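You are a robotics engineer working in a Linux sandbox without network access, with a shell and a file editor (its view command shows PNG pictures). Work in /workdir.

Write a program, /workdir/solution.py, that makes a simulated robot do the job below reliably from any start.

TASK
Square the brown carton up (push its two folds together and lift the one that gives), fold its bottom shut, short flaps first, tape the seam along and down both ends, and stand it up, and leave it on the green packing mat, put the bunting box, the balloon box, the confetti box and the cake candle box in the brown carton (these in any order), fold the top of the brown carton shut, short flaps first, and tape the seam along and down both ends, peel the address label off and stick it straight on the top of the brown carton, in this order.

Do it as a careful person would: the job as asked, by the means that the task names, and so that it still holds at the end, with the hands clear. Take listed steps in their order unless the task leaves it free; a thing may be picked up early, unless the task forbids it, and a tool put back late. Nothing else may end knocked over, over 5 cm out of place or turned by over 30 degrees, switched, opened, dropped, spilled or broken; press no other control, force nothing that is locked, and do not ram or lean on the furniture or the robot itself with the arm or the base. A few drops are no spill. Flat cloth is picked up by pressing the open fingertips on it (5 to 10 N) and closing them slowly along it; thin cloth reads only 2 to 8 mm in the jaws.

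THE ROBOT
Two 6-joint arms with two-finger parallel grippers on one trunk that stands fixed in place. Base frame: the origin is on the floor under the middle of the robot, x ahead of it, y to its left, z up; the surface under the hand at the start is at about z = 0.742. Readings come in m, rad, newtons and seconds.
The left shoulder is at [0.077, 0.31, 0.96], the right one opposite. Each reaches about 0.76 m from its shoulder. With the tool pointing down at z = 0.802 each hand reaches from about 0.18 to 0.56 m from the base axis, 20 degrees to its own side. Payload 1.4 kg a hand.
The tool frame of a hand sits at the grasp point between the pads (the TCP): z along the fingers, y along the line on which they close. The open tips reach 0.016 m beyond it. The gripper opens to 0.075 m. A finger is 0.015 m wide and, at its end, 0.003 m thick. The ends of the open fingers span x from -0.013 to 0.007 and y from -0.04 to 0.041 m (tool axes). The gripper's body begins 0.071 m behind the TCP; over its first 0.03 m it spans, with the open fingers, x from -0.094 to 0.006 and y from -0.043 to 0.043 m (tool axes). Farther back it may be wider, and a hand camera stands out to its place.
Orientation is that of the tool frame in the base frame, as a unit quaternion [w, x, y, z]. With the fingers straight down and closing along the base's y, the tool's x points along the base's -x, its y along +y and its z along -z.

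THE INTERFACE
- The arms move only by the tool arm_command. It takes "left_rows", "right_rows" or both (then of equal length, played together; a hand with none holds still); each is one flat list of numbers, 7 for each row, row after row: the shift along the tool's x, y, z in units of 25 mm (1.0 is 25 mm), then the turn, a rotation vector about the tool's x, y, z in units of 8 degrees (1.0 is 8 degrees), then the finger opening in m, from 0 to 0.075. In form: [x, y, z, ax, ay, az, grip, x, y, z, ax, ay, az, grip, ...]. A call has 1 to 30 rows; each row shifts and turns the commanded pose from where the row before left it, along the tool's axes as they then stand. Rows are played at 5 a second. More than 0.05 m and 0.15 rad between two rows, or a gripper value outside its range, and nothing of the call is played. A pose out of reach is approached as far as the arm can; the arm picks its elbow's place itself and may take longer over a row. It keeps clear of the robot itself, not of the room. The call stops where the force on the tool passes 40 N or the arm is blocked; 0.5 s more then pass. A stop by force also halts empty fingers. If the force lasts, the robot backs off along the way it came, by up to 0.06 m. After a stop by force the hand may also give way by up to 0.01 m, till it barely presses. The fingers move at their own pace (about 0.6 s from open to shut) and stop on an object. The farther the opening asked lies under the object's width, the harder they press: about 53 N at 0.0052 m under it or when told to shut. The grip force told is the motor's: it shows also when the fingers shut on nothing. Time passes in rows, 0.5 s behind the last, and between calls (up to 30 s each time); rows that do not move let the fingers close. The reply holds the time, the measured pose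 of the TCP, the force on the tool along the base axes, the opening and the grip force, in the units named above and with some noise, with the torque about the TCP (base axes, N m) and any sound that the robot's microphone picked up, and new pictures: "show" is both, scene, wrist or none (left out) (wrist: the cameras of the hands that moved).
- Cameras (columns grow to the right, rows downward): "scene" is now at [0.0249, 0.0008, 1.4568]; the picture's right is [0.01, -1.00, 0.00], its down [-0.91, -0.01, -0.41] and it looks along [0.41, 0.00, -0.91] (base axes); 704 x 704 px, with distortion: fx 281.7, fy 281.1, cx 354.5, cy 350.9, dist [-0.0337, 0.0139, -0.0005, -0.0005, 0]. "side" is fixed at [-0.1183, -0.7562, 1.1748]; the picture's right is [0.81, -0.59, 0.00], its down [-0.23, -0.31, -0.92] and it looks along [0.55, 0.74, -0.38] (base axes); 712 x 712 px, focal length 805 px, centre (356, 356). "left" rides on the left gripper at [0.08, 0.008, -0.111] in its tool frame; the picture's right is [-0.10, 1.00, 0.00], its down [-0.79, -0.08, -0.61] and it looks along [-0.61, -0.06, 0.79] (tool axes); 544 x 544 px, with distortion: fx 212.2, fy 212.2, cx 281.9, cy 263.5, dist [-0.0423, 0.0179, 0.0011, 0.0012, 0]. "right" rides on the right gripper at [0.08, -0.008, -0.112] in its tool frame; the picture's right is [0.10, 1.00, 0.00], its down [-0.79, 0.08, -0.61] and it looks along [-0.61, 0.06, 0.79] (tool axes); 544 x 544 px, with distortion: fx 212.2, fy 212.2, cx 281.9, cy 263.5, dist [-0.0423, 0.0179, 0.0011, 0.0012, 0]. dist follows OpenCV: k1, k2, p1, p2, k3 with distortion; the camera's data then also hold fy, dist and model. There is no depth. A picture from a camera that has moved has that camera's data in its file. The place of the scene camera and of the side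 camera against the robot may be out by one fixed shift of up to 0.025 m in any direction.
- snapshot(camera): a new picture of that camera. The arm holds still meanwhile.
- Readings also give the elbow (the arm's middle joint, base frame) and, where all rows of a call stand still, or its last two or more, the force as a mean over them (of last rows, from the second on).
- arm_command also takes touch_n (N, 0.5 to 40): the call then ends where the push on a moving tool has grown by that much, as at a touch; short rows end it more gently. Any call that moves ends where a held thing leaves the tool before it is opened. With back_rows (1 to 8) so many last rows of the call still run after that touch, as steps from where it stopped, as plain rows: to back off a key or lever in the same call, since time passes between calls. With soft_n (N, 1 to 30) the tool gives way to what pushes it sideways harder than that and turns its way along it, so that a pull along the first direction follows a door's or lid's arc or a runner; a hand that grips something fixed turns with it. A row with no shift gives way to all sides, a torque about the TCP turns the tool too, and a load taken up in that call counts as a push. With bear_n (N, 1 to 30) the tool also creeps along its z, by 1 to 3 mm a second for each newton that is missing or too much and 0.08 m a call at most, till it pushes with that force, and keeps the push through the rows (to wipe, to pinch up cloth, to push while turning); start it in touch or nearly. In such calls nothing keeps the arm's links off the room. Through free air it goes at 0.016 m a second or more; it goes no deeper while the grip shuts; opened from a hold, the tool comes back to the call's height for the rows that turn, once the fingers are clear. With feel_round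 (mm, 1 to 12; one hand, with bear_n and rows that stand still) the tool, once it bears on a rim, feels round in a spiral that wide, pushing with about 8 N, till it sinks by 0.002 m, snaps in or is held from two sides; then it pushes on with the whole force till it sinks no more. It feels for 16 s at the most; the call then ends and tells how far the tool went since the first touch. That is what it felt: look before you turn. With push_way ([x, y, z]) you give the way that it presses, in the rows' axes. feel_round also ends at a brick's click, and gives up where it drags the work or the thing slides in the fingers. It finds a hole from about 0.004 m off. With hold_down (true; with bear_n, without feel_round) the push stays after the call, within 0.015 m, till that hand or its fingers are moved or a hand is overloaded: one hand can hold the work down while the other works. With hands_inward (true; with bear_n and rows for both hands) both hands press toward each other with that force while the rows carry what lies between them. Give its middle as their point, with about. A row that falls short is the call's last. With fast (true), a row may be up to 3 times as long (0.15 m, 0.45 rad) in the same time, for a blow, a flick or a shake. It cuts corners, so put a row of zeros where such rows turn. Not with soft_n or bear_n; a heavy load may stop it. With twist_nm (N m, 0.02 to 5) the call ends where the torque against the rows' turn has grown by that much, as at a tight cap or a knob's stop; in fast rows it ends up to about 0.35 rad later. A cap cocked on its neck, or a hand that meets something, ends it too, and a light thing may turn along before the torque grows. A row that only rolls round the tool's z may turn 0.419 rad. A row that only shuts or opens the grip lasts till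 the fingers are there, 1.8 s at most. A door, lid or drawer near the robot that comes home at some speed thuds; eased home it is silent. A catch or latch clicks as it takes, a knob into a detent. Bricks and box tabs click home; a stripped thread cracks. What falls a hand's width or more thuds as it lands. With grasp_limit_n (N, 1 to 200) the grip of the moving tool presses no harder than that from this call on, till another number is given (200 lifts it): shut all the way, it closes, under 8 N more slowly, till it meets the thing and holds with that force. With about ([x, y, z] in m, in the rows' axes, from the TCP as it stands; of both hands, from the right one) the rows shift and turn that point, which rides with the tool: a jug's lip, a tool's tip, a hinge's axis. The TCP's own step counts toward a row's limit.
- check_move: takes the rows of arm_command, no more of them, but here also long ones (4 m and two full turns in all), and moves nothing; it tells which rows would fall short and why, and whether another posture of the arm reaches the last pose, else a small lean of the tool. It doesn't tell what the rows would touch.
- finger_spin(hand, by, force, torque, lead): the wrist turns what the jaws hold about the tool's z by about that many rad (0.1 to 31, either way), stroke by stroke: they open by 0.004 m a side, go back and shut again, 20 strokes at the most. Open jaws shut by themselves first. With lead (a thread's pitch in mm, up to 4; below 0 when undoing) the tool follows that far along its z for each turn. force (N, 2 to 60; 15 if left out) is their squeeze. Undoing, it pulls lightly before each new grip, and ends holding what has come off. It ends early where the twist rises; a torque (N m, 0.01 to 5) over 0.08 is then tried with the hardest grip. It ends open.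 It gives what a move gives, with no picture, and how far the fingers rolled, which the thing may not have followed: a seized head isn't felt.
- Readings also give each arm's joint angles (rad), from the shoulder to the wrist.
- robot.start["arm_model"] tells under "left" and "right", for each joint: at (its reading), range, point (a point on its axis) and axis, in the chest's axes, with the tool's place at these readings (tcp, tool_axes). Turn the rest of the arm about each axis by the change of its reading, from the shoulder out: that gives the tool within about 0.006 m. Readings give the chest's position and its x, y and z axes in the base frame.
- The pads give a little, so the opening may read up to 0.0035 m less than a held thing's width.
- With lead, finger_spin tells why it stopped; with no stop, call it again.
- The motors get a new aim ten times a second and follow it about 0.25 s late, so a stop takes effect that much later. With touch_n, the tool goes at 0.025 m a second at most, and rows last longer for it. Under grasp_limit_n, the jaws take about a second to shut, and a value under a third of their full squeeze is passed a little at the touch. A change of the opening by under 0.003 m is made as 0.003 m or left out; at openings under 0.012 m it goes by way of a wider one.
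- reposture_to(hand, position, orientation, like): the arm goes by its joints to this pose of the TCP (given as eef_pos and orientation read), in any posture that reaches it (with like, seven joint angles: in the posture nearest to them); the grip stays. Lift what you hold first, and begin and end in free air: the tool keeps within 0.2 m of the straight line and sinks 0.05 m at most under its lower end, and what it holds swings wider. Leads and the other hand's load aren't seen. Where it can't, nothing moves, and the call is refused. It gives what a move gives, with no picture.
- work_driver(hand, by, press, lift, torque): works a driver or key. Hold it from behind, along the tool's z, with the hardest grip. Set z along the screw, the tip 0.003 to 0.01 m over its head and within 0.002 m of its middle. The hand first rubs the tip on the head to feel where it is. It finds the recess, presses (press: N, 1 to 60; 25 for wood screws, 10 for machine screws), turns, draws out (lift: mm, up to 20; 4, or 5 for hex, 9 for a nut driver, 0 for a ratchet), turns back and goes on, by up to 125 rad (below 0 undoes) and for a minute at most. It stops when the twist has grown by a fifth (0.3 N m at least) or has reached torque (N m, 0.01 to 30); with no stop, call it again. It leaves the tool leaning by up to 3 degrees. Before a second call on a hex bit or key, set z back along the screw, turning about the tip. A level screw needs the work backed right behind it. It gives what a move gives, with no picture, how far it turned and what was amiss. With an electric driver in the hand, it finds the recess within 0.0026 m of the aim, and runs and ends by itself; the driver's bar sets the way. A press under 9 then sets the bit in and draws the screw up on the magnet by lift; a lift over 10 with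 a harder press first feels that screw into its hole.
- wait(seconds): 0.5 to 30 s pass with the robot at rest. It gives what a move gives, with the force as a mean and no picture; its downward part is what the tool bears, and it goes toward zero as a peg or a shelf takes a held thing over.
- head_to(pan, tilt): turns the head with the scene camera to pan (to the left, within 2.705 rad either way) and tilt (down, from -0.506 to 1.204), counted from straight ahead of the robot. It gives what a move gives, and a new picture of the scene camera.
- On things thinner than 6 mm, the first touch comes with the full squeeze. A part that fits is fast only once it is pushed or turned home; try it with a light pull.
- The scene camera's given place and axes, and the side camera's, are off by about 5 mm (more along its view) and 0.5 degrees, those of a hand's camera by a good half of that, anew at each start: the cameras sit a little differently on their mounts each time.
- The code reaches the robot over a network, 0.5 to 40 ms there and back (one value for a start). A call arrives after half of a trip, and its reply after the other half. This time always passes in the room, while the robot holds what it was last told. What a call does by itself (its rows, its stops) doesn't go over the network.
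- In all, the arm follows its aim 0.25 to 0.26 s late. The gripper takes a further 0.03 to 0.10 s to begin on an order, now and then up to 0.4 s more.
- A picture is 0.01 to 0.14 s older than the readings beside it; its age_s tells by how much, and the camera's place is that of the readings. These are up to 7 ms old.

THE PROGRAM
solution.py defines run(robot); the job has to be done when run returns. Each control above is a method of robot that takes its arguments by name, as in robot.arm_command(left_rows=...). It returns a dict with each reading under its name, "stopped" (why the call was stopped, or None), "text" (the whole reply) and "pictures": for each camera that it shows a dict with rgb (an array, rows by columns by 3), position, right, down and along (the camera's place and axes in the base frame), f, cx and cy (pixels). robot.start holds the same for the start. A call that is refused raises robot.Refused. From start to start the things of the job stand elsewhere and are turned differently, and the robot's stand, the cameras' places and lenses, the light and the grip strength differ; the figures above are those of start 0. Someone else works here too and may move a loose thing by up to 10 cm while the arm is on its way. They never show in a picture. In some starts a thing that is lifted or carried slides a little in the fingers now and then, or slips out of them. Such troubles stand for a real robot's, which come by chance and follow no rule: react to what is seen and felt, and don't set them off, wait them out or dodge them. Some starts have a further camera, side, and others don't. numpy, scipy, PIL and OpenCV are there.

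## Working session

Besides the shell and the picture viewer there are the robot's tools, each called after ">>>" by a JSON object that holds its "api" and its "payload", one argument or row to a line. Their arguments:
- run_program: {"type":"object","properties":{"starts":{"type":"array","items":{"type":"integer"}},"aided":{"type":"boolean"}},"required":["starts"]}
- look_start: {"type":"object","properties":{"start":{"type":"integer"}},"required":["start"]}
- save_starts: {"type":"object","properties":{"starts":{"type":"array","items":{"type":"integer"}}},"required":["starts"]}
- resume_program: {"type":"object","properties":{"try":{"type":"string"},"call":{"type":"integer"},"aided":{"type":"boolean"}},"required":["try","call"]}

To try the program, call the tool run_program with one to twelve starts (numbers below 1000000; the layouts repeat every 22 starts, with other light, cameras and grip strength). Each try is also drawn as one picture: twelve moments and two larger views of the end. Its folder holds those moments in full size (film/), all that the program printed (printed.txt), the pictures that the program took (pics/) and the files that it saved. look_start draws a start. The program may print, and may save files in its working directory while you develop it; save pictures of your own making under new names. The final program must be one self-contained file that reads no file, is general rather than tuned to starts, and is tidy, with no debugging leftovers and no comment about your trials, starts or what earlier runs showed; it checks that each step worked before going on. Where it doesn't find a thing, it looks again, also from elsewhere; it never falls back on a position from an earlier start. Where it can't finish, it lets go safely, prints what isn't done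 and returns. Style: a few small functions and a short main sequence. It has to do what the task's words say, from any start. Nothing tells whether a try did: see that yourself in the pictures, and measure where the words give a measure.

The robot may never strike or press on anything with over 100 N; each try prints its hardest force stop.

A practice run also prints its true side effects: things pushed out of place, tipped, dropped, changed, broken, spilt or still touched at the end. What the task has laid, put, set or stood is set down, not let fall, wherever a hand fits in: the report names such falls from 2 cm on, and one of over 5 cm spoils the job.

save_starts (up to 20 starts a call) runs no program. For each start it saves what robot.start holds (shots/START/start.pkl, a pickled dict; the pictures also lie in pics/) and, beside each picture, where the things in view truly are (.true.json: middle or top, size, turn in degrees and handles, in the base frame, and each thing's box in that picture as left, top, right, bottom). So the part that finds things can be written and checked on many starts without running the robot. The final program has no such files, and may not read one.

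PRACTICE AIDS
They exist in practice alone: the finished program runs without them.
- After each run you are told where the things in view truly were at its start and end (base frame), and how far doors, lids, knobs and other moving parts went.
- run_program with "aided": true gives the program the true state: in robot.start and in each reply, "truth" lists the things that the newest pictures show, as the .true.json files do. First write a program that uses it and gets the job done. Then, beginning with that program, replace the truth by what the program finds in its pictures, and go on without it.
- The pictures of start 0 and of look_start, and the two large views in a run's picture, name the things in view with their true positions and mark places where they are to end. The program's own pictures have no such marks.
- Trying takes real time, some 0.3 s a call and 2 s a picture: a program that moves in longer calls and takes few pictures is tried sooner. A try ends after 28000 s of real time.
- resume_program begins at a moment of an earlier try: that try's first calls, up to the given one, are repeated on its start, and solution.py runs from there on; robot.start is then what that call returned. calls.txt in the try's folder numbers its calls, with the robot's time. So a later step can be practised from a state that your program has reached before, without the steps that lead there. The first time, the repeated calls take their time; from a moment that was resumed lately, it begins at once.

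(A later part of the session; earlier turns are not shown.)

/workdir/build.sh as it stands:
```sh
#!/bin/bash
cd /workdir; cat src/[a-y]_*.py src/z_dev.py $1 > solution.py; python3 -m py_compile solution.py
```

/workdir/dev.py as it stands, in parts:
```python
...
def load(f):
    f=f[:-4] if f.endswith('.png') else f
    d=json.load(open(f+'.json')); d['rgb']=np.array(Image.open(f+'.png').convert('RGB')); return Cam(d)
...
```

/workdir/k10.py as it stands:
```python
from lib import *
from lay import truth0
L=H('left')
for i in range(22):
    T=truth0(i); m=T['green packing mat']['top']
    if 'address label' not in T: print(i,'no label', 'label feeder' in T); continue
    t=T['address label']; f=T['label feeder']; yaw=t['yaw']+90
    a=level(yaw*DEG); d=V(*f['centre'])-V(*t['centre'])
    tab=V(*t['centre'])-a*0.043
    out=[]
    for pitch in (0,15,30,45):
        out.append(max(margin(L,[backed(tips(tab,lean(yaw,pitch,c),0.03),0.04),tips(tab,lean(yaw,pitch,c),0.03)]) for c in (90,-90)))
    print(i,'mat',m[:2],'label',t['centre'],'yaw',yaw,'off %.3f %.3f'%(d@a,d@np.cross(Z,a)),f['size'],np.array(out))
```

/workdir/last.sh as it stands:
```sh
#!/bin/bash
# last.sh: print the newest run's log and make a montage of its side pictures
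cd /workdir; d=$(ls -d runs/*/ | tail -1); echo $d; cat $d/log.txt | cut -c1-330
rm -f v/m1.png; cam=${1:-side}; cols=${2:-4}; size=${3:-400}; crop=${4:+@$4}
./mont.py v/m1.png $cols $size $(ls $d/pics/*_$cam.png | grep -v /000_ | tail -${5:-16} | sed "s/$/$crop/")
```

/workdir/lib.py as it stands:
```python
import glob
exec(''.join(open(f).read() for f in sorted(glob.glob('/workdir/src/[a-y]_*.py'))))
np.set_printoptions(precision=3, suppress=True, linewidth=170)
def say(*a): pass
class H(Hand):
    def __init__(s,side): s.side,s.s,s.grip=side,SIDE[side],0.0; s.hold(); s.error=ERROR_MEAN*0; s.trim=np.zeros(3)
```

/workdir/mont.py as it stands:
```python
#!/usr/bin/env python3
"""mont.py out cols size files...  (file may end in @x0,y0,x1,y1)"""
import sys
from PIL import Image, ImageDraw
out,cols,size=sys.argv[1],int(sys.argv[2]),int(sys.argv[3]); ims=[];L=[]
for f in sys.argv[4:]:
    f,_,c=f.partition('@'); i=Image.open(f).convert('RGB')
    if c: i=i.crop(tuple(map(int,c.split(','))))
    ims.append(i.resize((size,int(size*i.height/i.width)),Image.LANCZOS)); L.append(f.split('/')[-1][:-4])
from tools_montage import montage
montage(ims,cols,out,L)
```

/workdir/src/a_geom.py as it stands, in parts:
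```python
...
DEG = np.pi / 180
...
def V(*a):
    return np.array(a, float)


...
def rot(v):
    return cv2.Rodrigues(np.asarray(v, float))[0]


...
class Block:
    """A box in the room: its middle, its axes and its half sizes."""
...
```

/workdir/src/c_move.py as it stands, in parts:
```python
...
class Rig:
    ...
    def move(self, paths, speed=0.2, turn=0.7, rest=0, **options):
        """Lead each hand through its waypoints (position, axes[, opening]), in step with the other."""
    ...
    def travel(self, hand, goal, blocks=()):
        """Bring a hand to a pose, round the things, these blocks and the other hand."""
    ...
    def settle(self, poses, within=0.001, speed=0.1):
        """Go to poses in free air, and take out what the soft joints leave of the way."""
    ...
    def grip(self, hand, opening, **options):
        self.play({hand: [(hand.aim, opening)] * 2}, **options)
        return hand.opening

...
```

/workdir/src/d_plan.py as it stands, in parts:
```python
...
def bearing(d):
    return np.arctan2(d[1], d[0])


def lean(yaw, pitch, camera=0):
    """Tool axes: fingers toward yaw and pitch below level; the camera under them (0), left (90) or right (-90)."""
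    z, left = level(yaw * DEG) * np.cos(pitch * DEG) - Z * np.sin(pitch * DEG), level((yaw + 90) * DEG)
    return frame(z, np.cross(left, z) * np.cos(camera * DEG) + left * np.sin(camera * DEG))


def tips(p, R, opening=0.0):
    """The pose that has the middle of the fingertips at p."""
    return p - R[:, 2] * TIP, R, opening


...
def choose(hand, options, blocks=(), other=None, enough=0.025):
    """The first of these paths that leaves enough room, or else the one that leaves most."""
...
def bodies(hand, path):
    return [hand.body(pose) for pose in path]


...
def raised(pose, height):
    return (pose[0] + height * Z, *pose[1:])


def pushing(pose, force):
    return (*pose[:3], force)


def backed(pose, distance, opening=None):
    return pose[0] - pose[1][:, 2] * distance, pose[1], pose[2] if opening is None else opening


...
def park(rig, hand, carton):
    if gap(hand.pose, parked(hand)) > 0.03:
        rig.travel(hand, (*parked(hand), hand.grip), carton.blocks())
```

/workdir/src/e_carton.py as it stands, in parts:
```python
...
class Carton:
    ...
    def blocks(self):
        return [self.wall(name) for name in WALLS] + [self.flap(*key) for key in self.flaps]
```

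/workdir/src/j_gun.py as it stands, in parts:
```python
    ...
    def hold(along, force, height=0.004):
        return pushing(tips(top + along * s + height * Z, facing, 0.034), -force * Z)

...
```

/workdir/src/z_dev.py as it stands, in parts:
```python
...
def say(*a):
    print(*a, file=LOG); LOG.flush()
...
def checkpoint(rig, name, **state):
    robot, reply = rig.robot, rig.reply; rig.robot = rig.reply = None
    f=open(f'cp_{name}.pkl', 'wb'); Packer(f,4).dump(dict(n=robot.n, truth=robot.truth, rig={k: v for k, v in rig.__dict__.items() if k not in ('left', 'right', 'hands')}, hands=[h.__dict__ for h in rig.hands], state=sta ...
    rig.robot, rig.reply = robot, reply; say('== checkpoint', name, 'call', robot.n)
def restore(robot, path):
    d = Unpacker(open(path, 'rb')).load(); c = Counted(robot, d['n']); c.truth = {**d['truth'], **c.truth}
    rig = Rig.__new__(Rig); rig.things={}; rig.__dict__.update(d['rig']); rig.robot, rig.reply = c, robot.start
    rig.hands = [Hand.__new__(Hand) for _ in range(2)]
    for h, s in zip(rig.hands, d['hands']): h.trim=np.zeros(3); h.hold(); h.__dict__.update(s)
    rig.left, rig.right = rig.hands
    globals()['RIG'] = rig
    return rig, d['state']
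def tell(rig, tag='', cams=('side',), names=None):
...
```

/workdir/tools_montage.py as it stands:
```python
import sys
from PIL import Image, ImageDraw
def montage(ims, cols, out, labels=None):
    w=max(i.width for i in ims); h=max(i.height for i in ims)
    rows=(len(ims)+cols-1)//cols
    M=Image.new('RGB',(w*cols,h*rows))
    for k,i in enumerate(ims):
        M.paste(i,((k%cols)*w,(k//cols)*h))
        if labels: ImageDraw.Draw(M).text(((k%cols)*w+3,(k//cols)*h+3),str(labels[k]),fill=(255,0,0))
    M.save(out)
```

```bash
cd /workdir && sed -i "s/f=T\['label feeder'\]/f=T.get('label feeder',t)/" k10.py && python3 k10.py
```

```text
0 mat [0.435, -0.05] label [0.647, 0.21, 0.816] yaw 38.0 off 0.000 0.000 [0.076, 0.114, 0.0] [0.036 0.055 0.065 0.032]
1 mat [0.485, 0.0] label [0.622, 0.313, 0.816] yaw 0.0 off 0.000 0.000 [0.076, 0.114, 0.0] [-1.408  0.016  0.079  0.089]
2 mat [0.485, 0.0] label [0.678, 0.318, 0.816] yaw 34.0 off 0.000 0.000 [0.076, 0.114, 0.0] [0.026 0.06  0.079 0.069]
3 mat [0.435, 0.1] label [0.562, 0.404, 0.816] yaw 13.0 off 0.027 -0.000 [0.12, 0.118, 0.075] [-1.63  -1.084  0.069  0.09 ]
4 mat [0.585, 0.1] label [0.778, 0.402, 0.816] yaw -37.0 off 0.000 0.000 [0.076, 0.114, 0.0] [ 0.036  0.006 -1.216 -1.328]
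5 mat [0.435, 0.0] label [0.649, 0.306, 0.816] yaw 4.0 off 0.000 0.000 [0.076, 0.114, 0.0] [-1.285  0.032  0.079  0.093]
6 mat [0.485, -0.05] label [0.56, 0.289, 0.816] yaw -10.0 off 0.000 0.000 [0.076, 0.114, 0.0] [-1.605 -1.031  0.072  0.094]
7 mat [0.435, 0.05] label [0.562, 0.345, 0.816] yaw -8.0 off 0.026 -0.000 [0.12, 0.118, 0.075] [-1.525  0.01   0.079  0.094]
8 mat [0.535, 0.05] label [0.675, 0.383, 0.816] yaw 2.0 off 0.000 0.000 [0.076, 0.114, 0.0] [-1.147  0.05   0.079  0.094]
9 mat [0.535, -0.05] label [0.675, 0.291, 0.816] yaw 27.0 off 0.000 0.000 [0.076, 0.114, 0.0] [0.014 0.06  0.079 0.09 ]
10 mat [0.535, -0.05] label [0.737, 0.248, 0.816] yaw 36.0 off 0.000 0.000 [0.076, 0.114, 0.0] [ 0.035  0.029 -0.971 -1.142]
11 mat [0.535, 0.05] label [0.673, 0.378, 0.816] yaw -32.0 off 0.000 0.000 [0.076, 0.114, 0.0] [0.036 0.06  0.078 0.04 ]
12 mat [0.485, 0.1] label [0.596, 0.434, 0.816] yaw -4.0 off 0.000 0.000 [0.076, 0.114, 0.0] [-1.264  0.046  0.079  0.094]
13 mat [0.485, 0.1] label [0.551, 0.414, 0.816] yaw -1.0 off 0.026 -0.001 [0.12, 0.118, 0.075] [-1.511  0.013  0.079  0.094]
14 mat [0.485, 0.05] label [0.704, 0.33, 0.816] yaw -29.0 off 0.000 0.000 [0.076, 0.114, 0.0] [0.036 0.06  0.079 0.041]
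15 mat [0.485, 0.05] label [0.698, 0.32, 0.816] yaw 23.0 off 0.000 0.000 [0.076, 0.114, 0.0] [0.012 0.06  0.079 0.086]
16 mat [0.485, -0.1] label [0.664, 0.203, 0.816] yaw 2.0 off 0.000 0.000 [0.076, 0.114, 0.0] [-1.131  0.055  0.079  0.094]
17 mat [0.485, 0.1] label [0.605, 0.421, 0.816] yaw -10.0 off 0.000 0.000 [0.076, 0.114, 0.0] [-1.179  0.06   0.079  0.094]
18 mat [0.435, 0.0] label [0.569, 0.35, 0.816] yaw -4.0 off 0.000 0.000 [0.076, 0.114, 0.0] [-1.543 -0.975  0.079  0.094]
19 mat [0.435, -0.05] label [0.581, 0.296, 0.816] yaw -19.0 off 0.027 -0.000 [0.12, 0.118, 0.075] [-1.374  0.035  0.079  0.094]
20 mat [0.485, 0.0] label [0.576, 0.301, 0.816] yaw 2.0 off 0.000 0.000 [0.076, 0.114, 0.0] [-1.609 -1.064  0.072  0.092]
21 mat [0.485, 0.05] label [0.631, 0.358, 0.816] yaw -33.0 off 0.000 0.000 [0.076, 0.114, 0.0] [0.02  0.06  0.079 0.091]
```

```bash
cd /workdir && cat > src/l_label.py <<'E'


# ---------------------------------------------------------------- the label

LABEL, TAB = V(0.114, 0.076), 0.013


def peel(rig, label, blocks):
    """Pinch the end of the label that stands out from the feeder, and draw the label up and off."""
    hand, onward = rig.left, label.R[:, 0]
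    tab, yaw, length = label.p - onward * (LABEL[0] / 2 - TAB), bearing(onward) / DEG, LABEL[0] - TAB

    def way(pitch, camera):
        pinch = tips(tab, lean(yaw, pitch, camera), 0.03)
        slope = (pitch + 10) * DEG
        pull = [tips(tab + n * (onward * (1 - np.cos(slope)) + Z * np.sin(slope)), pinch[1]) for n in (0.03, 0.07, length + 0.02)]
        return [backed(pinch, 0.04), pinch, *pull, raised(pull[-1], 0.06)]

    path = choose(hand, [way(pitch, camera) for pitch in (30, 22, 15, 8) for camera in (90, -90)], blocks)
    rig.travel(hand, path[0], blocks)
    rig.settle({hand: path[0]})
    rig.move({hand: path[1:2]}, speed=0.05, rest=1)
    rig.grip(hand, 0.0, grasp_limit_n=200)
    tell(rig, 'pinched', ('side', 'left'), NAMES)  # DEV
    for pose in path[2:]:
        rig.move({hand: [pose]}, speed=0.04, rest=1)
        tell(rig, 'pull', ('side', 'left'), NAMES)  # DEV
E
cat > e34.py <<'E'
NAMES=('address label','label feeder')
def experiment(robot):
    rig,st=restore(robot,'/workdir/runs/065_start7/cp_taped.pkl'); L,R=rig.hands; c=st['c']; m=rig.mat
    label=Block(V(0.562,0.345,0.8155),rot(-8*DEG*Z),V(0.057,0.038,0))
    park(rig,R,c)
    peel(rig,label,c.blocks()); say(L.opening)
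    checkpoint(rig,'peeled',c=c)
E
./build.sh e34.py && ./dry.py
```

```text
   choose left 0.053 [ 0.858 -0.121 -0.5  ] [ 0.139  0.99  -0.   ] 
0.0
== checkpoint peeled call 439
```

>>> {"api": "resume_program", "payload": {
  "try": "065_start7",
  "call": 420,
  "aided": true
}}

```text
start 7: the program ran to its end; ended at 762 s after 22 calls; force stops 0; side effects: post label is still touched; picture: runs/066_start7/film.png
truly, at the start (base frame, m): brown carton middle [0.454, 0.11, 0.744], turned -88.0 degrees; green packing mat top [0.435, 0.05, 0.742], turned -90.0 degrees; bunting box middle [0.458, 0.515, 0.755], turned 44.0 degrees; brown carton inside top [0.41, 0.109, 0.82], turned -88.0 degrees; balloon box middle [0.323, -0.36, 0.758], turned -169.0 degrees; confetti box middle [0.325, -0.263, 0.757], turned -109.0 degrees; cake candle box middle [0.379, 0.318, 0.751], turned 25.0 degrees; address label middle [0.562, 0.345, 0.816], turned -98.0 degrees; brown carton back bottom flap middle [0.37, -0.042, 0.753], turned to 0.0 degrees (shut 90.0, open 0.0); brown carton left bottom flap middle [0.369, 0.138, 0.75], turned to 0.0 degrees (shut 90.0, open 0.0); brown carton right bottom flap middle [0.374, -0.072, 0.746], turned to -0.0 degrees (shut 90.0, open 0.0); brown carton front bottom flap middle [0.366, 0.107, 0.744], turned to 0.0 degrees (shut 90.0, open 0.0); brown carton left wall middle [0.454, 0.14, 0.75], turned to 2.0 degrees (shut 90.0, open 0.0); brown carton back wall middle [0.459, -0.04, 0.753], turned to 178.0 degrees (shut 90.0, open 0.0); brown carton left top flap middle [0.539, 0.142, 0.75], turned to 0.0 degrees (shut 90.0, open 0.0); label feeder middle [0.588, 0.341, 0.777], turned -98.0 degrees
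truly, at the end (base frame, m): brown carton middle [0.538, -0.013, 0.794], turned -76.0 degrees; green packing mat top [0.435, 0.05, 0.742], turned -90.0 degrees; address label middle [0.58, 0.342, 0.925], turned -99.0 degrees; label feeder middle [0.588, 0.341, 0.777], turned -98.0 degrees; brown carton left wall middle [0.438, 0.068, 0.794], turned to 87.4 degrees (shut 90.0, open 0.0); brown carton left top flap middle [0.449, 0.032, 0.841], turned to 90.0 degrees (shut 90.0, open 0.0); red tape gun middle [0.489, -0.42, 0.769], turned -86.0 degrees; brown carton front top flap middle [0.501, -0.022, 0.845], turned to 90.3 degrees (shut 90.0, open 0.0); leaflet middle [0.715, -0.014, 0.873], turned -90.0 degrees; brown carton back top flap middle [0.428, -0.048, 0.845], turned to 90.3 degrees (shut 90.0, open 0.0); brown carton front bottom flap middle [0.501, -0.022, 0.744], turned to 90.0 degrees (shut 90.0, open 0.0)
truly, parts that move: brown carton back bottom flap turns from 90 (shut) to 0 (open) degrees: 0 at the start, 0 to 90 on the way, 90 at the end; brown carton left bottom flap turns from 90 (shut) to 0 (open) degrees: 0 at the start, 0 to 0 on the way, 0 at the end; brown carton right bottom flap turns from 90 (shut) to 0 (open) degrees: -0 at the start, -0 to -0 on the way, -0 at the end; brown carton front bottom flap turns from 90 (shut) to 0 (open) degrees: 0 at the start, 0 to 90 on the way, 90 at the end; brown carton left wall turns from 90 (shut) to 0 (open) degrees: 2 at the start, 2 to 87.4 on the way, 87.4 at the end; brown carton back wall turns from 90 (shut) to 0 (open) degrees: 178 at the start, 92.6 to 178 on the way, 92.6 at the end; brown carton left top flap turns from 90 (shut) to 0 (open) degrees: 0 at the start, 0 to 90 on the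 way, 90 at the end; brown carton back top flap turns from 90 (shut) to 0 (open) degrees: 90.3 at the start, 90.3 to 90.3 on the way, 90.3 at the end
```

```bash
cd /workdir && cat runs/066_start7/log.txt | cut -c1-260; ./mont.py v/m1.png 5 360 $(ls runs/066_start7/pics/*_side.png | tail -5 | sed 's/$/@60,60,360,360/') $(ls runs/066_start7/pics/*_left.png | tail -5)
```

```text
   choose left 0.053 [ 0.858 -0.121 -0.5  ] [ 0.139  0.99  -0.   ] 
[430] pinched L [0.51  0.354 0.834] [-2.  0.  3.] R [ 0.203 -0.5    0.988] [-0. -0.  0.] address label [0.566, 0.345, 0.815] y-99.0 t0 bB=90 bT=90 fB=90 fT=90 lT=90 label feeder [0.588, 0.341, 0.777] y-98.0 t0 lwall=87
[433] pull L [0.512 0.352 0.845] [ 1.  0. -1.] R [ 0.203 -0.5    0.988] [-0. -0. -0.] address label [0.567, 0.344, 0.819] y-99.0 t13 bB=90 bT=90 fB=90 fT=90 lT=90 label feeder [0.588, 0.341, 0.777] y-98.0 t0 lwall=87
[436] pull L [0.521 0.352 0.87 ] [-0. -0. -2.] R [ 0.203 -0.5    0.988] [ 0.  0. -1.] address label [0.573, 0.343, 0.838] y-99.0 t32 bB=90 bT=90 fB=90 fT=90 lT=90 label feeder [0.588, 0.341, 0.777] y-98.0 t0 lwall=87
[439] pull L [0.534 0.349 0.903] [ 0.  0. -1.] R [ 0.203 -0.5    0.988] [-0.  0.  0.] address label [0.58, 0.342, 0.866] y-99.0 t57 bB=90 bT=90 fB=90 fT=90 lT=90 label feeder [0.588, 0.341, 0.777] y-98.0 t0 lwall=87
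[442] pull L [0.534 0.35  0.963] [ 0.  0. -1.] R [ 0.203 -0.5    0.988] [1. 0. 0.] address label [0.58, 0.342, 0.925] y-99.0 t61 bT=90 fB=90 fT=90 lT=90 label feeder [0.588, 0.341, 0.777] y-98.0 t0 lwall=87
0.0
== checkpoint peeled call 442
```

View /workdir/v/m1.png

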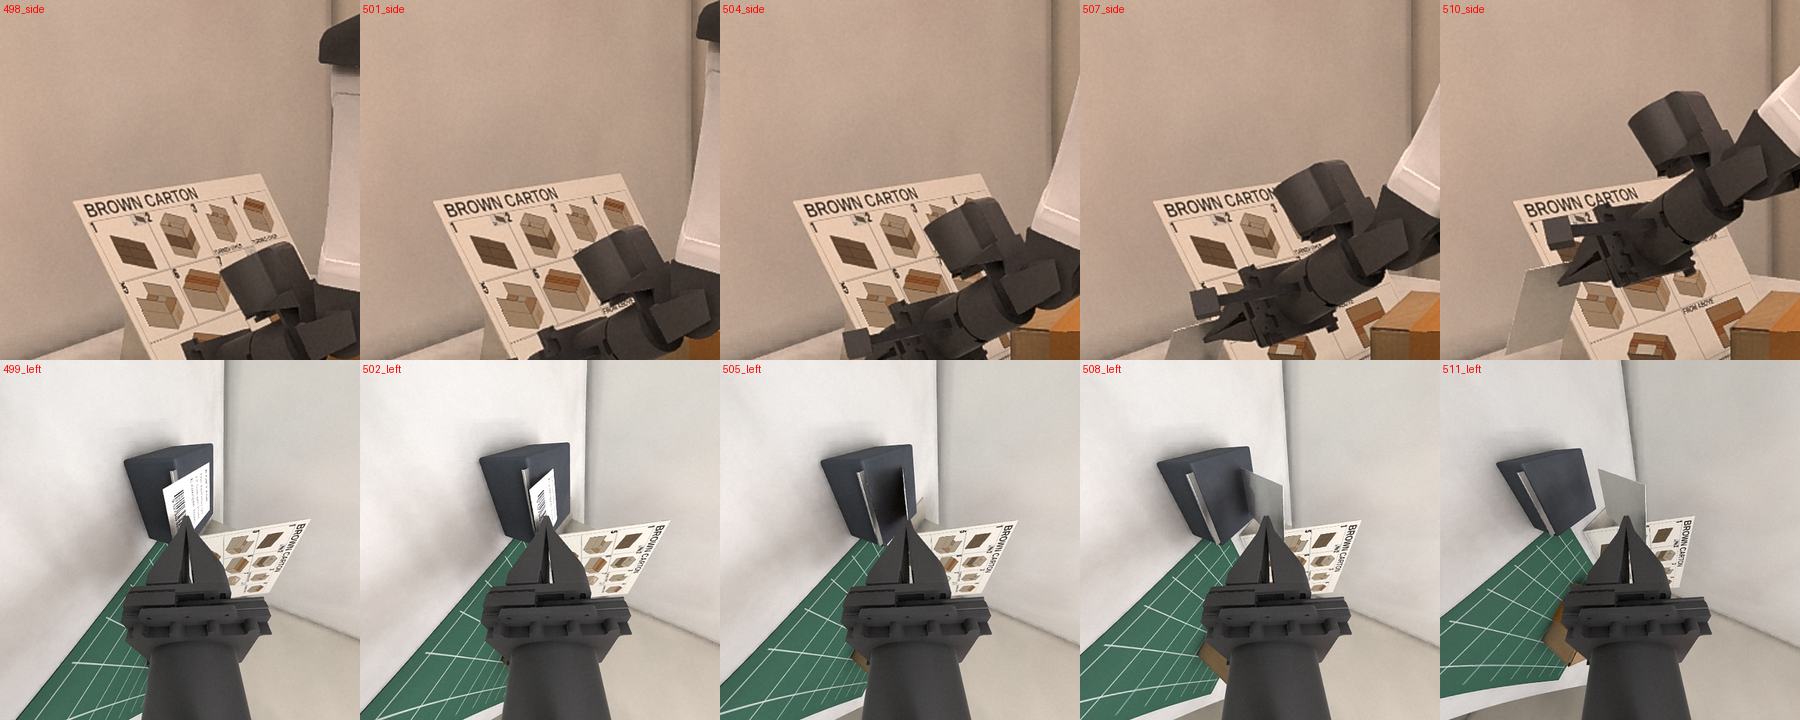

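```bash
cd /workdir && ./mont.py v/m1.png 3 600 runs/066_start7/pics/510_side.png@100,250,180,180 runs/066_start7/pics/507_side.png@100,310,180,180 runs/066_start7/pics/511_left.png@180,130,220,220; python3 - <<'E'
import json
for n in ('510_side','511_left'):
    try:
        for t in json.load(open(f'/workdir/runs/066_start7/pics/{n}.true.json'))['things']:
            if 'label' in t['name']: print(t)
    except Exception as e: print(e)
E
ls runs/066_start7 runs/066_start7/film
```

```text
[Errno 2] No such file or directory: '/workdir/runs/066_start7/pics/510_side.true.json'
[Errno 2] No such file or directory: '/workdir/runs/066_start7/pics/511_left.true.json'
runs/066_start7:
calls.txt
cp_peeled.pkl
data.pkl
film
film.png
log.txt
pics
printed.txt
solution.py

runs/066_start7/film:
00_668s.png
01_668s.png
02_708s.png
03_708s.png
04_708s.png
05_708s.png
06_740s.png
07_740s.png
08_740s.png
09_740s.png
10_762s.png
11_762s.pngTraceback (most recent call last):
  File "/workdir/./mont.py", line 8, in <module>
    if c: i=i.crop(tuple(map(int,c.split(','))))
            ~~~~~~^^^^^^^^^^^^^^^^^^^^^^^^^^^^^^
    raise ValueError(msg)
ValueError: Coordinate 'lower' is less than 'upper'
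```

View /workdir/v/m1.png

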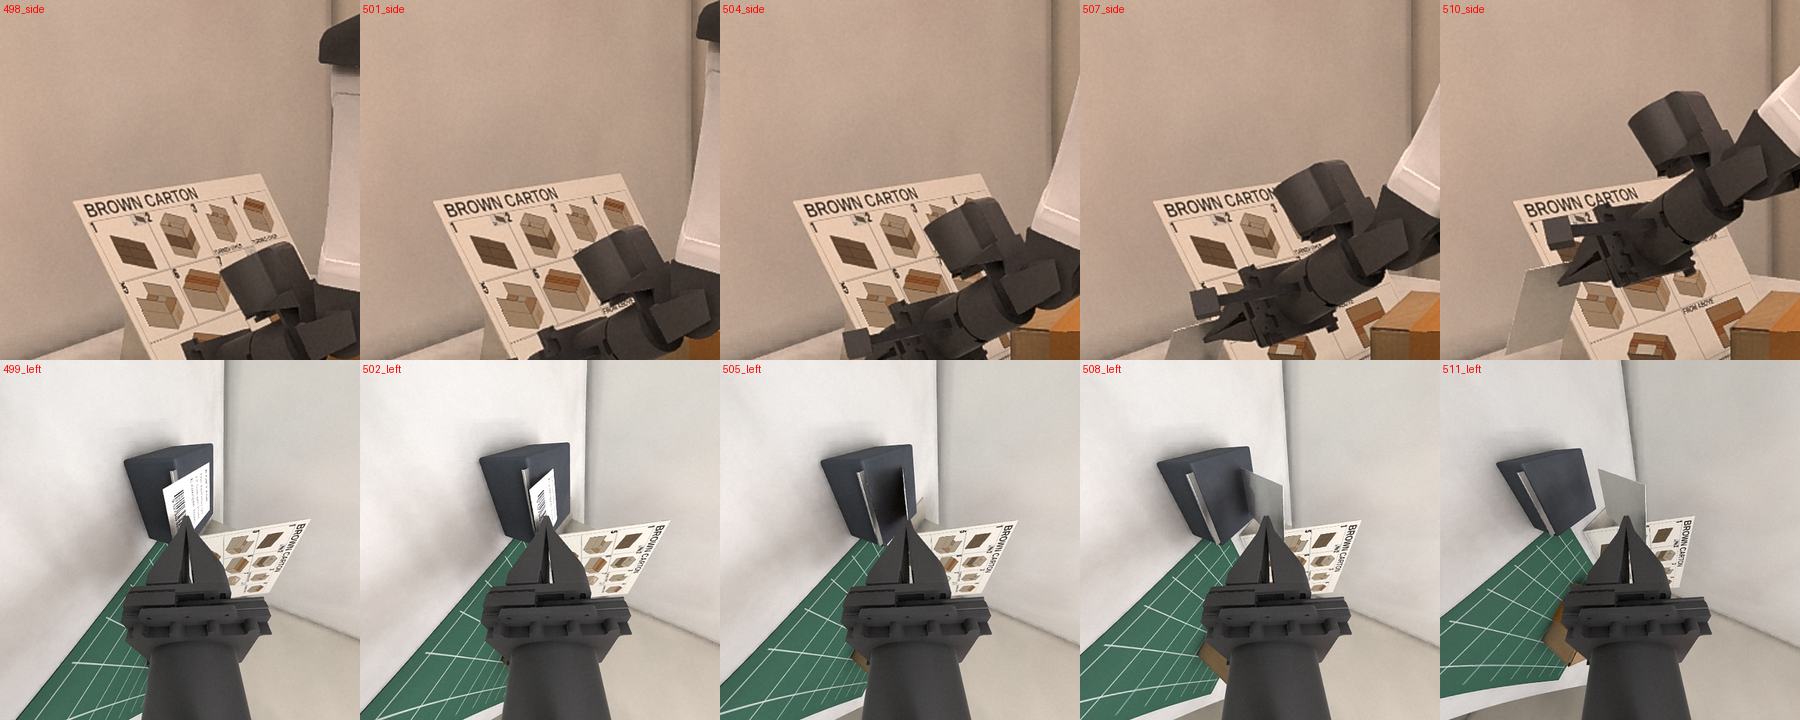

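```bash
cd /workdir && ./mont.py v/m1.png 3 600 runs/066_start7/pics/510_side.png@90,220,270,400 runs/066_start7/pics/507_side.png@90,280,270,460 runs/066_start7/pics/511_left.png@180,130,400,350
```

```text
(no output)
```

View /workdir/v/m1.png

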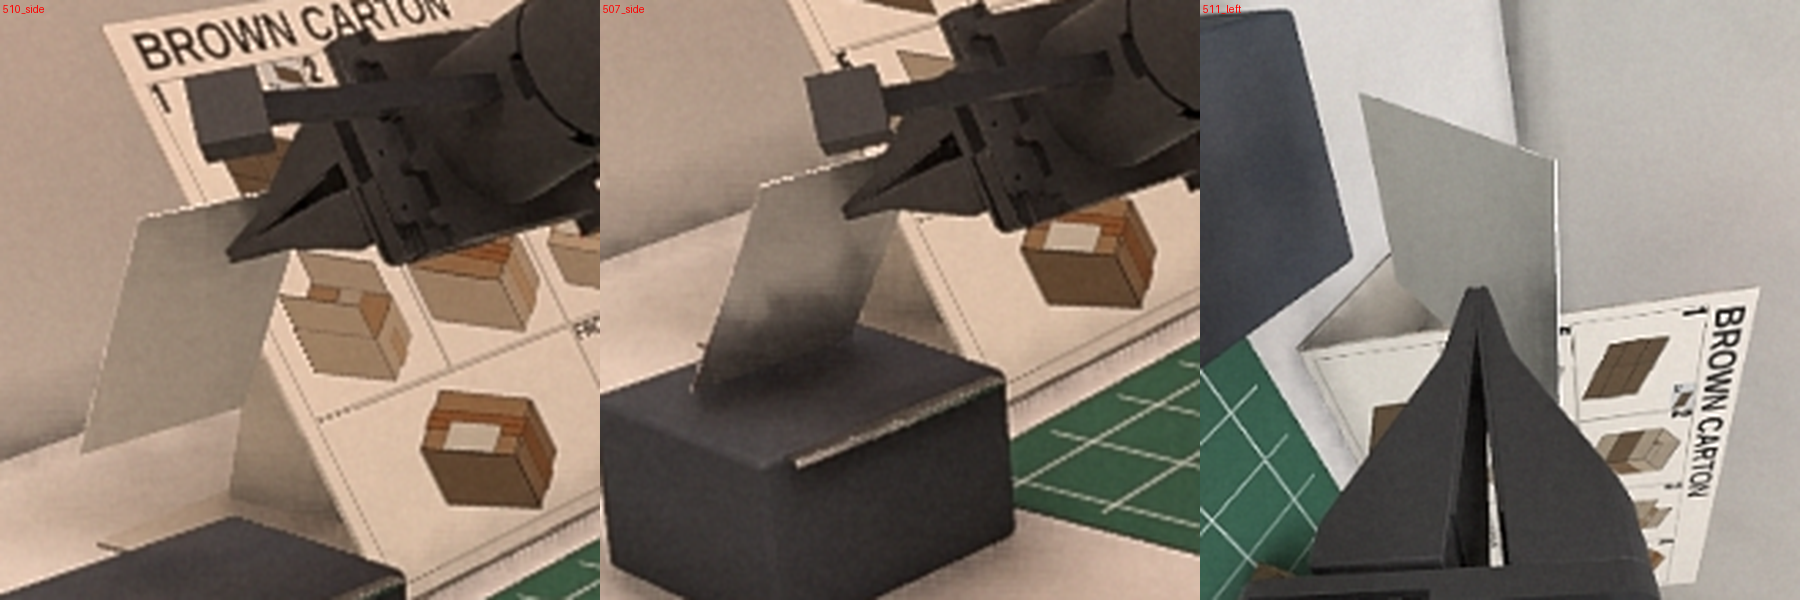

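```bash
cd /workdir && P=runs/066_start7/pics; ./mont.py v/m1.png 3 500 $P/498_side.png@120,330,280,490 $P/501_side.png@120,330,280,490 $P/504_side.png@120,330,280,490 $P/499_left.png@200,120,360,280 $P/502_left.png@200,120,360,280 $P/505_left.png@200,120,360,280; tail -22 runs/066_start7/calls.txt | cut -c1-200 | head -12
```

```text
421 744.1 s arm_command
422 747.9 s arm_command
423 748.8 s arm_command
424 749.7 s arm_command
425 750.7 s arm_command
426 751.6 s arm_command
427 753.1 s arm_command
428 754.3 s arm_command
429 754.3 s snapshot
430 754.3 s snapshot
431 755.6 s arm_command
432 755.7 s snapshot
```

View /workdir/v/m1.png

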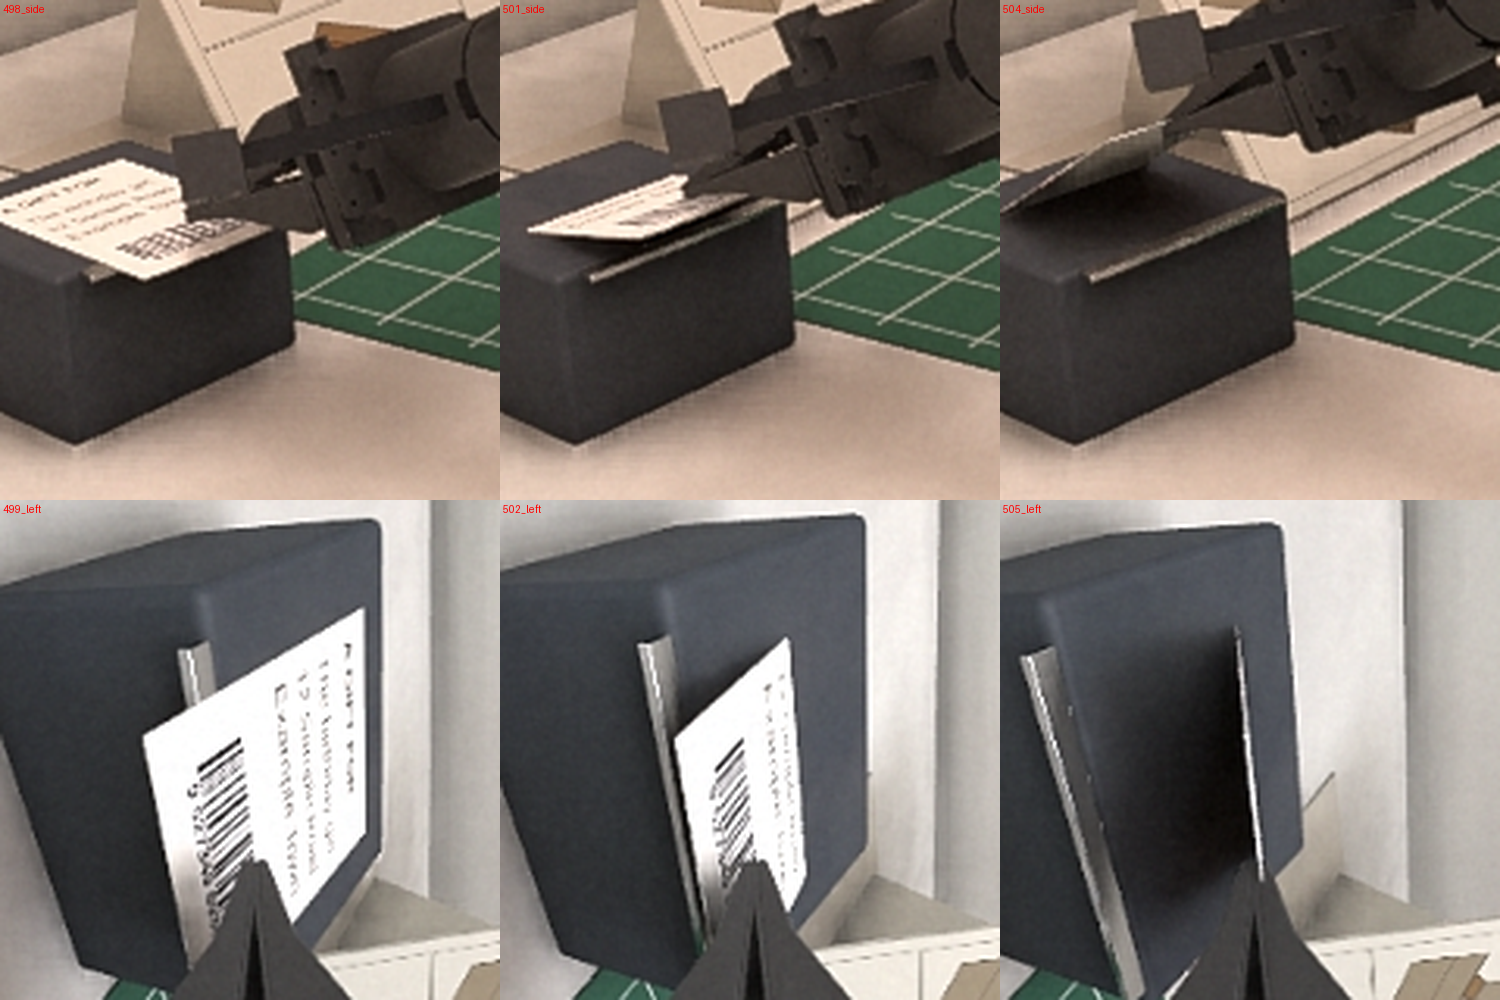

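View /workdir/runs/066_start7/film.png

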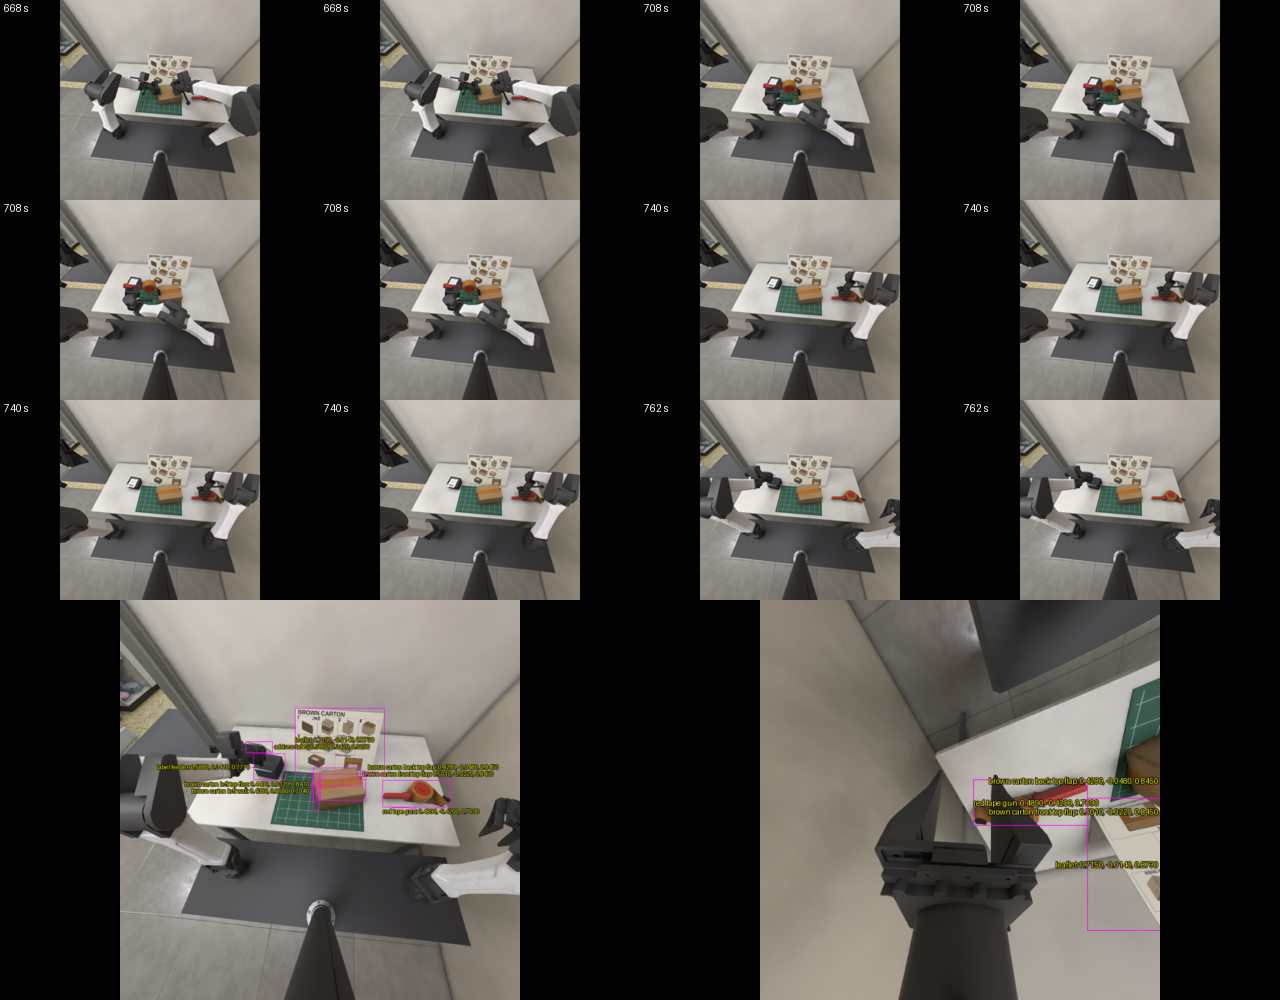

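```bash
cd /workdir && cat >> src/l_label.py <<'E'


def stick(rig, carton, camera):
    """Lay the held label on the near flap, along the seam, let go of it under the other hand's fingers, and rub it down."""
    left, right = rig.hands
    s, blocks, things = carton.seam, carton.blocks(), list(rig.things.values())
    middle, yaw = carton.top + 0.033 * np.cross(Z, s), bearing(s) / DEG
    free, bend = 0.078, LABEL[0] - TAB - 0.078

    def laying(pitch):
        R = lean(yaw - 180, pitch, camera)
        way = [tips(middle + s * (free * np.cos(a) - LABEL[0] / 2) + Z * free * np.sin(a) - R[:, 2] * bend, R)
               for a in np.linspace(pitch + 30, 0, 7) * DEG]
        return [raised(way[0], 0.03), *way]

    def rub(R, along, opening, force=5):
        return pushing(tips(middle + along * s + 0.003 * Z, R, opening), -force * Z)

    lay = choose(left, [laying(pitch) for pitch in (25, 30, 35)], things)
    R = choose(right, [[rub(lean(yaw, pitch), along, 0.05) for along in (-0.02, -0.05)] for pitch in (50, 60, 40)], things, bodies(left, lay[-1:]))[0][1]
    rig.travel(left, lay[0], blocks)
    rig.settle({left: lay[0]})
    tell(rig, 'over', ('side', 'left'), NAMES)  # DEV
    rig.move({left: lay[1:4]}, speed=0.04, rest=1)
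    tell(rig, 'half', ('side',), NAMES)  # DEV
    rig.move({left: lay[4:]}, speed=0.04, rest=1)
    tell(rig, 'laid', ('side', 'left'), NAMES)  # DEV
    rig.travel(right, raised(rub(R, -0.01, 0.05, 0), 0.03), blocks)
    rig.move({right: [rub(R, -0.01, 0.05, 0), rub(R, -0.01, 0.05), rub(R, -0.05, 0.05), rub(R, -0.01, 0.05)]}, speed=0.05, rest=1)
    tell(rig, 'held', ('side',), NAMES)  # DEV
    rig.grip(left, 0.012)
    tell(rig, 'opened', ('side',), NAMES)  # DEV
    away = (lay[-1][0] + 0.05 * s, lay[-1][1], 0.012)
    rig.move({left: [away, raised(backed(away, 0.05), 0.02)]}, speed=0.04)
    tell(rig, 'away', ('side', 'left'), NAMES)  # DEV
    rig.move({right: [rub(R, 0.053, 0.05), rub(R, 0.053, 0.05, 0), raised(rub(R, 0.053, 0.016, 0), 0.01),
                      rub(R, 0.053, 0.016), rub(R, -0.053, 0.016), raised(rub(R, -0.053, 0.016, 0), 0.04)]}, speed=0.05)
    tell(rig, 'rubbed', ('side', 'left'), NAMES)  # DEV
E
cat > e35.py <<'E'
NAMES=('address label','brown carton')
def experiment(robot):
    rig,st=restore(robot,'/workdir/runs/066_start7/cp_peeled.pkl'); L,R=rig.hands; c=st['c']; m=rig.mat
    L.hold(np.array([(x,-0.04,0.1,0.01) for x in (-0.038,0.038)]+[(0,0.04,0.1,0.01)]))
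    stick(rig,c,90); L.hold()
    park(rig,R,c); park(rig,L,c); tell(rig,'end',('side','scene'),NAMES); say(c.top,c.seam)
    checkpoint(rig,'labelled',c=c)
E
./build.sh e35.py && ./dry.py
```

```text
EXC
   choose left 0.010 [ 0.224 -0.878 -0.423] [ 0.969  0.247 -0.   ] J6@7 0.010
   choose right 0.013 [-0.189  0.742 -0.643] [ 0.159 -0.623 -0.766] other@1 0.013
Traceback (most recent call last):
  File "solution.py", line 1298, in run
    try: experiment(robot)
  File "solution.py", line 1394, in experiment
    stick(rig,c,90); L.hold()
    ~~~~~^^^^^^^^^^
  File "solution.py", line 1241, in stick
    rig.move({left: [away, raised(backed(away, 0.05), 0.02)]}, speed=0.04)
    ~~~~~~~~^^^^^^^^^^^^^^^^^^^^^^^^^^^^^^^^^^^^^^^^^^^^^^^^^^^^^^^^^^^^^^
  File "solution.py", line 1385, in move
    if not STEP or n<8 or DRY: return _move(rig,paths,**o)
  File "solution.py", line 404, in move
    raise Failed(f"a move of the {hand.side} hand is out of reach")
Failed: a move of the left hand is out of reach
```

>>> {"api": "resume_program", "payload": {
  "try": "066_start7",
  "call": 442,
  "aided": true
}}

```text
start 7: the program ran to its end; ended at 783 s after 17 calls; force stops 0; side effects: post label is still touched; picture: runs/067_start7/film.png
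truly, at the start (base frame, m): brown carton middle [0.454, 0.11, 0.744], turned -88.0 degrees; green packing mat top [0.435, 0.05, 0.742], turned -90.0 degrees; bunting box middle [0.458, 0.515, 0.755], turned 44.0 degrees; brown carton inside top [0.41, 0.109, 0.82], turned -88.0 degrees; balloon box middle [0.323, -0.36, 0.758], turned -169.0 degrees; confetti box middle [0.325, -0.263, 0.757], turned -109.0 degrees; cake candle box middle [0.379, 0.318, 0.751], turned 25.0 degrees; address label middle [0.562, 0.345, 0.816], turned -98.0 degrees; brown carton back bottom flap middle [0.37, -0.042, 0.753], turned to 0.0 degrees (shut 90.0, open 0.0); brown carton left bottom flap middle [0.369, 0.138, 0.75], turned to 0.0 degrees (shut 90.0, open 0.0); brown carton right bottom flap middle [0.374, -0.072, 0.746], turned to -0.0 degrees (shut 90.0, open 0.0); brown carton front bottom flap middle [0.366, 0.107, 0.744], turned to 0.0 degrees (shut 90.0, open 0.0); brown carton left wall middle [0.454, 0.14, 0.75], turned to 2.0 degrees (shut 90.0, open 0.0); brown carton back wall middle [0.459, -0.04, 0.753], turned to 178.0 degrees (shut 90.0, open 0.0); brown carton left top flap middle [0.539, 0.142, 0.75], turned to 0.0 degrees (shut 90.0, open 0.0); label feeder middle [0.588, 0.341, 0.777], turned -98.0 degrees
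truly, at the end (base frame, m): brown carton middle [0.538, -0.013, 0.794], turned -76.0 degrees; green packing mat top [0.435, 0.05, 0.742], turned -90.0 degrees; address label middle [0.431, -0.046, 0.847], turned -167.0 degrees; brown carton back top flap middle [0.428, -0.048, 0.845], turned to 90.3 degrees (shut 90.0, open 0.0); brown carton left top flap middle [0.449, 0.032, 0.841], turned to 90.0 degrees (shut 90.0, open 0.0); brown carton right top flap middle [0.48, -0.102, 0.841], turned to 90.0 degrees (shut 90.0, open 0.0); brown carton front top flap middle [0.501, -0.022, 0.845], turned to 90.3 degrees (shut 90.0, open 0.0); brown carton back wall middle [0.391, -0.057, 0.794], turned to 92.6 degrees (shut 90.0, open 0.0); brown carton left wall middle [0.438, 0.068, 0.794], turned to 87.4 degrees (shut 90.0, open 0.0); brown carton right wall middle [0.49, -0.139, 0.794], turned to 87.4 degrees (shut 90.0, open 0.0); brown carton back bottom flap middle [0.428, -0.048, 0.744], turned to 90.0 degrees (shut 90.0, open 0.0); brown carton front bottom flap middle [0.501, -0.022, 0.744], turned to 90.0 degrees (shut 90.0, open 0.0); leaflet middle [0.715, -0.014, 0.873], turned -90.0 degrees; label feeder middle [0.588, 0.341, 0.777], turned -98.0 degrees; red tape gun middle [0.489, -0.42, 0.769], turned -86.0 degrees
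truly, parts that move: brown carton back bottom flap turns from 90 (shut) to 0 (open) degrees: 0 at the start, 0 to 90 on the way, 90 at the end; brown carton left bottom flap turns from 90 (shut) to 0 (open) degrees: 0 at the start, 0 to 0 on the way, 0 at the end; brown carton right bottom flap turns from 90 (shut) to 0 (open) degrees: -0 at the start, -0 to -0 on the way, -0 at the end; brown carton front bottom flap turns from 90 (shut) to 0 (open) degrees: 0 at the start, 0 to 90 on the way, 90 at the end; brown carton left wall turns from 90 (shut) to 0 (open) degrees: 2 at the start, 2 to 87.4 on the way, 87.4 at the end; brown carton back wall turns from 90 (shut) to 0 (open) degrees: 178 at the start, 92.6 to 178 on the way, 92.6 at the end; brown carton left top flap turns from 90 (shut) to 0 (open) degrees: 0 at the start, 0 to 90 on the way, 90 at the end; brown carton right wall turns from 90 (shut) to 0 (open) degrees: 87.4 at the start, 87.4 to 87.4 on the way, 87.4 at the end
EXC
```

```bash
cd /workdir; ./last.sh side 3 500 200,250,560,560 | cut -c1-250
```

```text
runs/067_start7/
   choose left 0.010 [ 0.224 -0.878 -0.423] [ 0.969  0.247 -0.   ] J6@7 0.010
   choose right 0.013 [-0.189  0.742 -0.643] [ 0.159 -0.623 -0.766] other@1 0.013
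[449] over L [ 0.427 -0.021  0.959] [ 0. -0. -0.] R [ 0.203 -0.5    0.988] [ 0. -0.  1.] C [0.538, -0.013, 0.794] y-76.0 t90 address label [0.437, -0.069, 0.924] y-167.0 t58 bB=90 bT=90 fB=90 fT=90 lT=90 lwall=87 rT=90 rwall=87
[451] half L [ 0.423 -0.004  0.911] [-0. -0.  2.] R [ 0.203 -0.5    0.988] [-1. -0. -0.] C [0.538, -0.013, 0.794] y-76.0 t90 address label [0.434, -0.057, 0.882] y-166.0 t34 bB=90 bT=90 fB=90 fT=90 lT=90 lwall=87 rT=90 rwall=87
[454] laid L [0.419 0.01  0.865] [-0.  0.  2.] R [ 0.203 -0.5    0.988] [ 1. -0. -0.] C [0.538, -0.013, 0.794] y-76.0 t90 address label [0.431, -0.046, 0.847] y-166.0 t0 bB=90 bT=90 fB=90 fT=90 lT=90 lwall=87 rT=90 rwall=87
[457] held L [0.419 0.01  0.865] [ 1. -2. -0.] R [ 0.439 -0.062  0.861] [-0. -0.  7.] C [0.538, -0.013, 0.794] y-76.0 t90 address label [0.431, -0.046, 0.847] y-167.0 t0 bB=90 bT=90 fB=90 fT=90 lT=90 lwall=87 rT=90 rwall=87
[459] opened L [0.42  0.011 0.865] [-0. -0. -1.] R [ 0.44  -0.062  0.861] [-1. -1.  7.] C [0.538, -0.013, 0.794] y-76.0 t90 address label [0.431, -0.046, 0.847] y-167.0 t0 bB=90 bT=90 fB=90 fT=90 lT=90 lwall=87 rT=90 rwall=87
Traceback (most recent call last):
  File "solution.py", line 1298, in run
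    try: experiment(robot)
         ~~~~~~~~~~^^^^^^^
  File "solution.py", line 1394, in experiment
    stick(rig,c,90); L.hold()
    ~~~~~^^^^^^^^^^
  File "solution.py", line 1241, in stick
    rig.move({left: [away, raised(backed(away, 0.05), 0.02)]}, speed=0.04)
    ~~~~~~~~^^^^^^^^^^^^^^^^^^^^^^^^^^^^^^^^^^^^^^^^^^^^^^^^^^^^^^^^^^^^^^
  File "solution.py", line 1385, in move
    if not STEP or n<8 or DRY: return _move(rig,paths,**o)
                                      ~~~~~^^^^^^^^^^^^^^^
  File "solution.py", line 404, in move
    raise Failed(f"a move of the {hand.side} hand is out of reach")
<run_path>.Failed: a move of the left hand is out of reach
```

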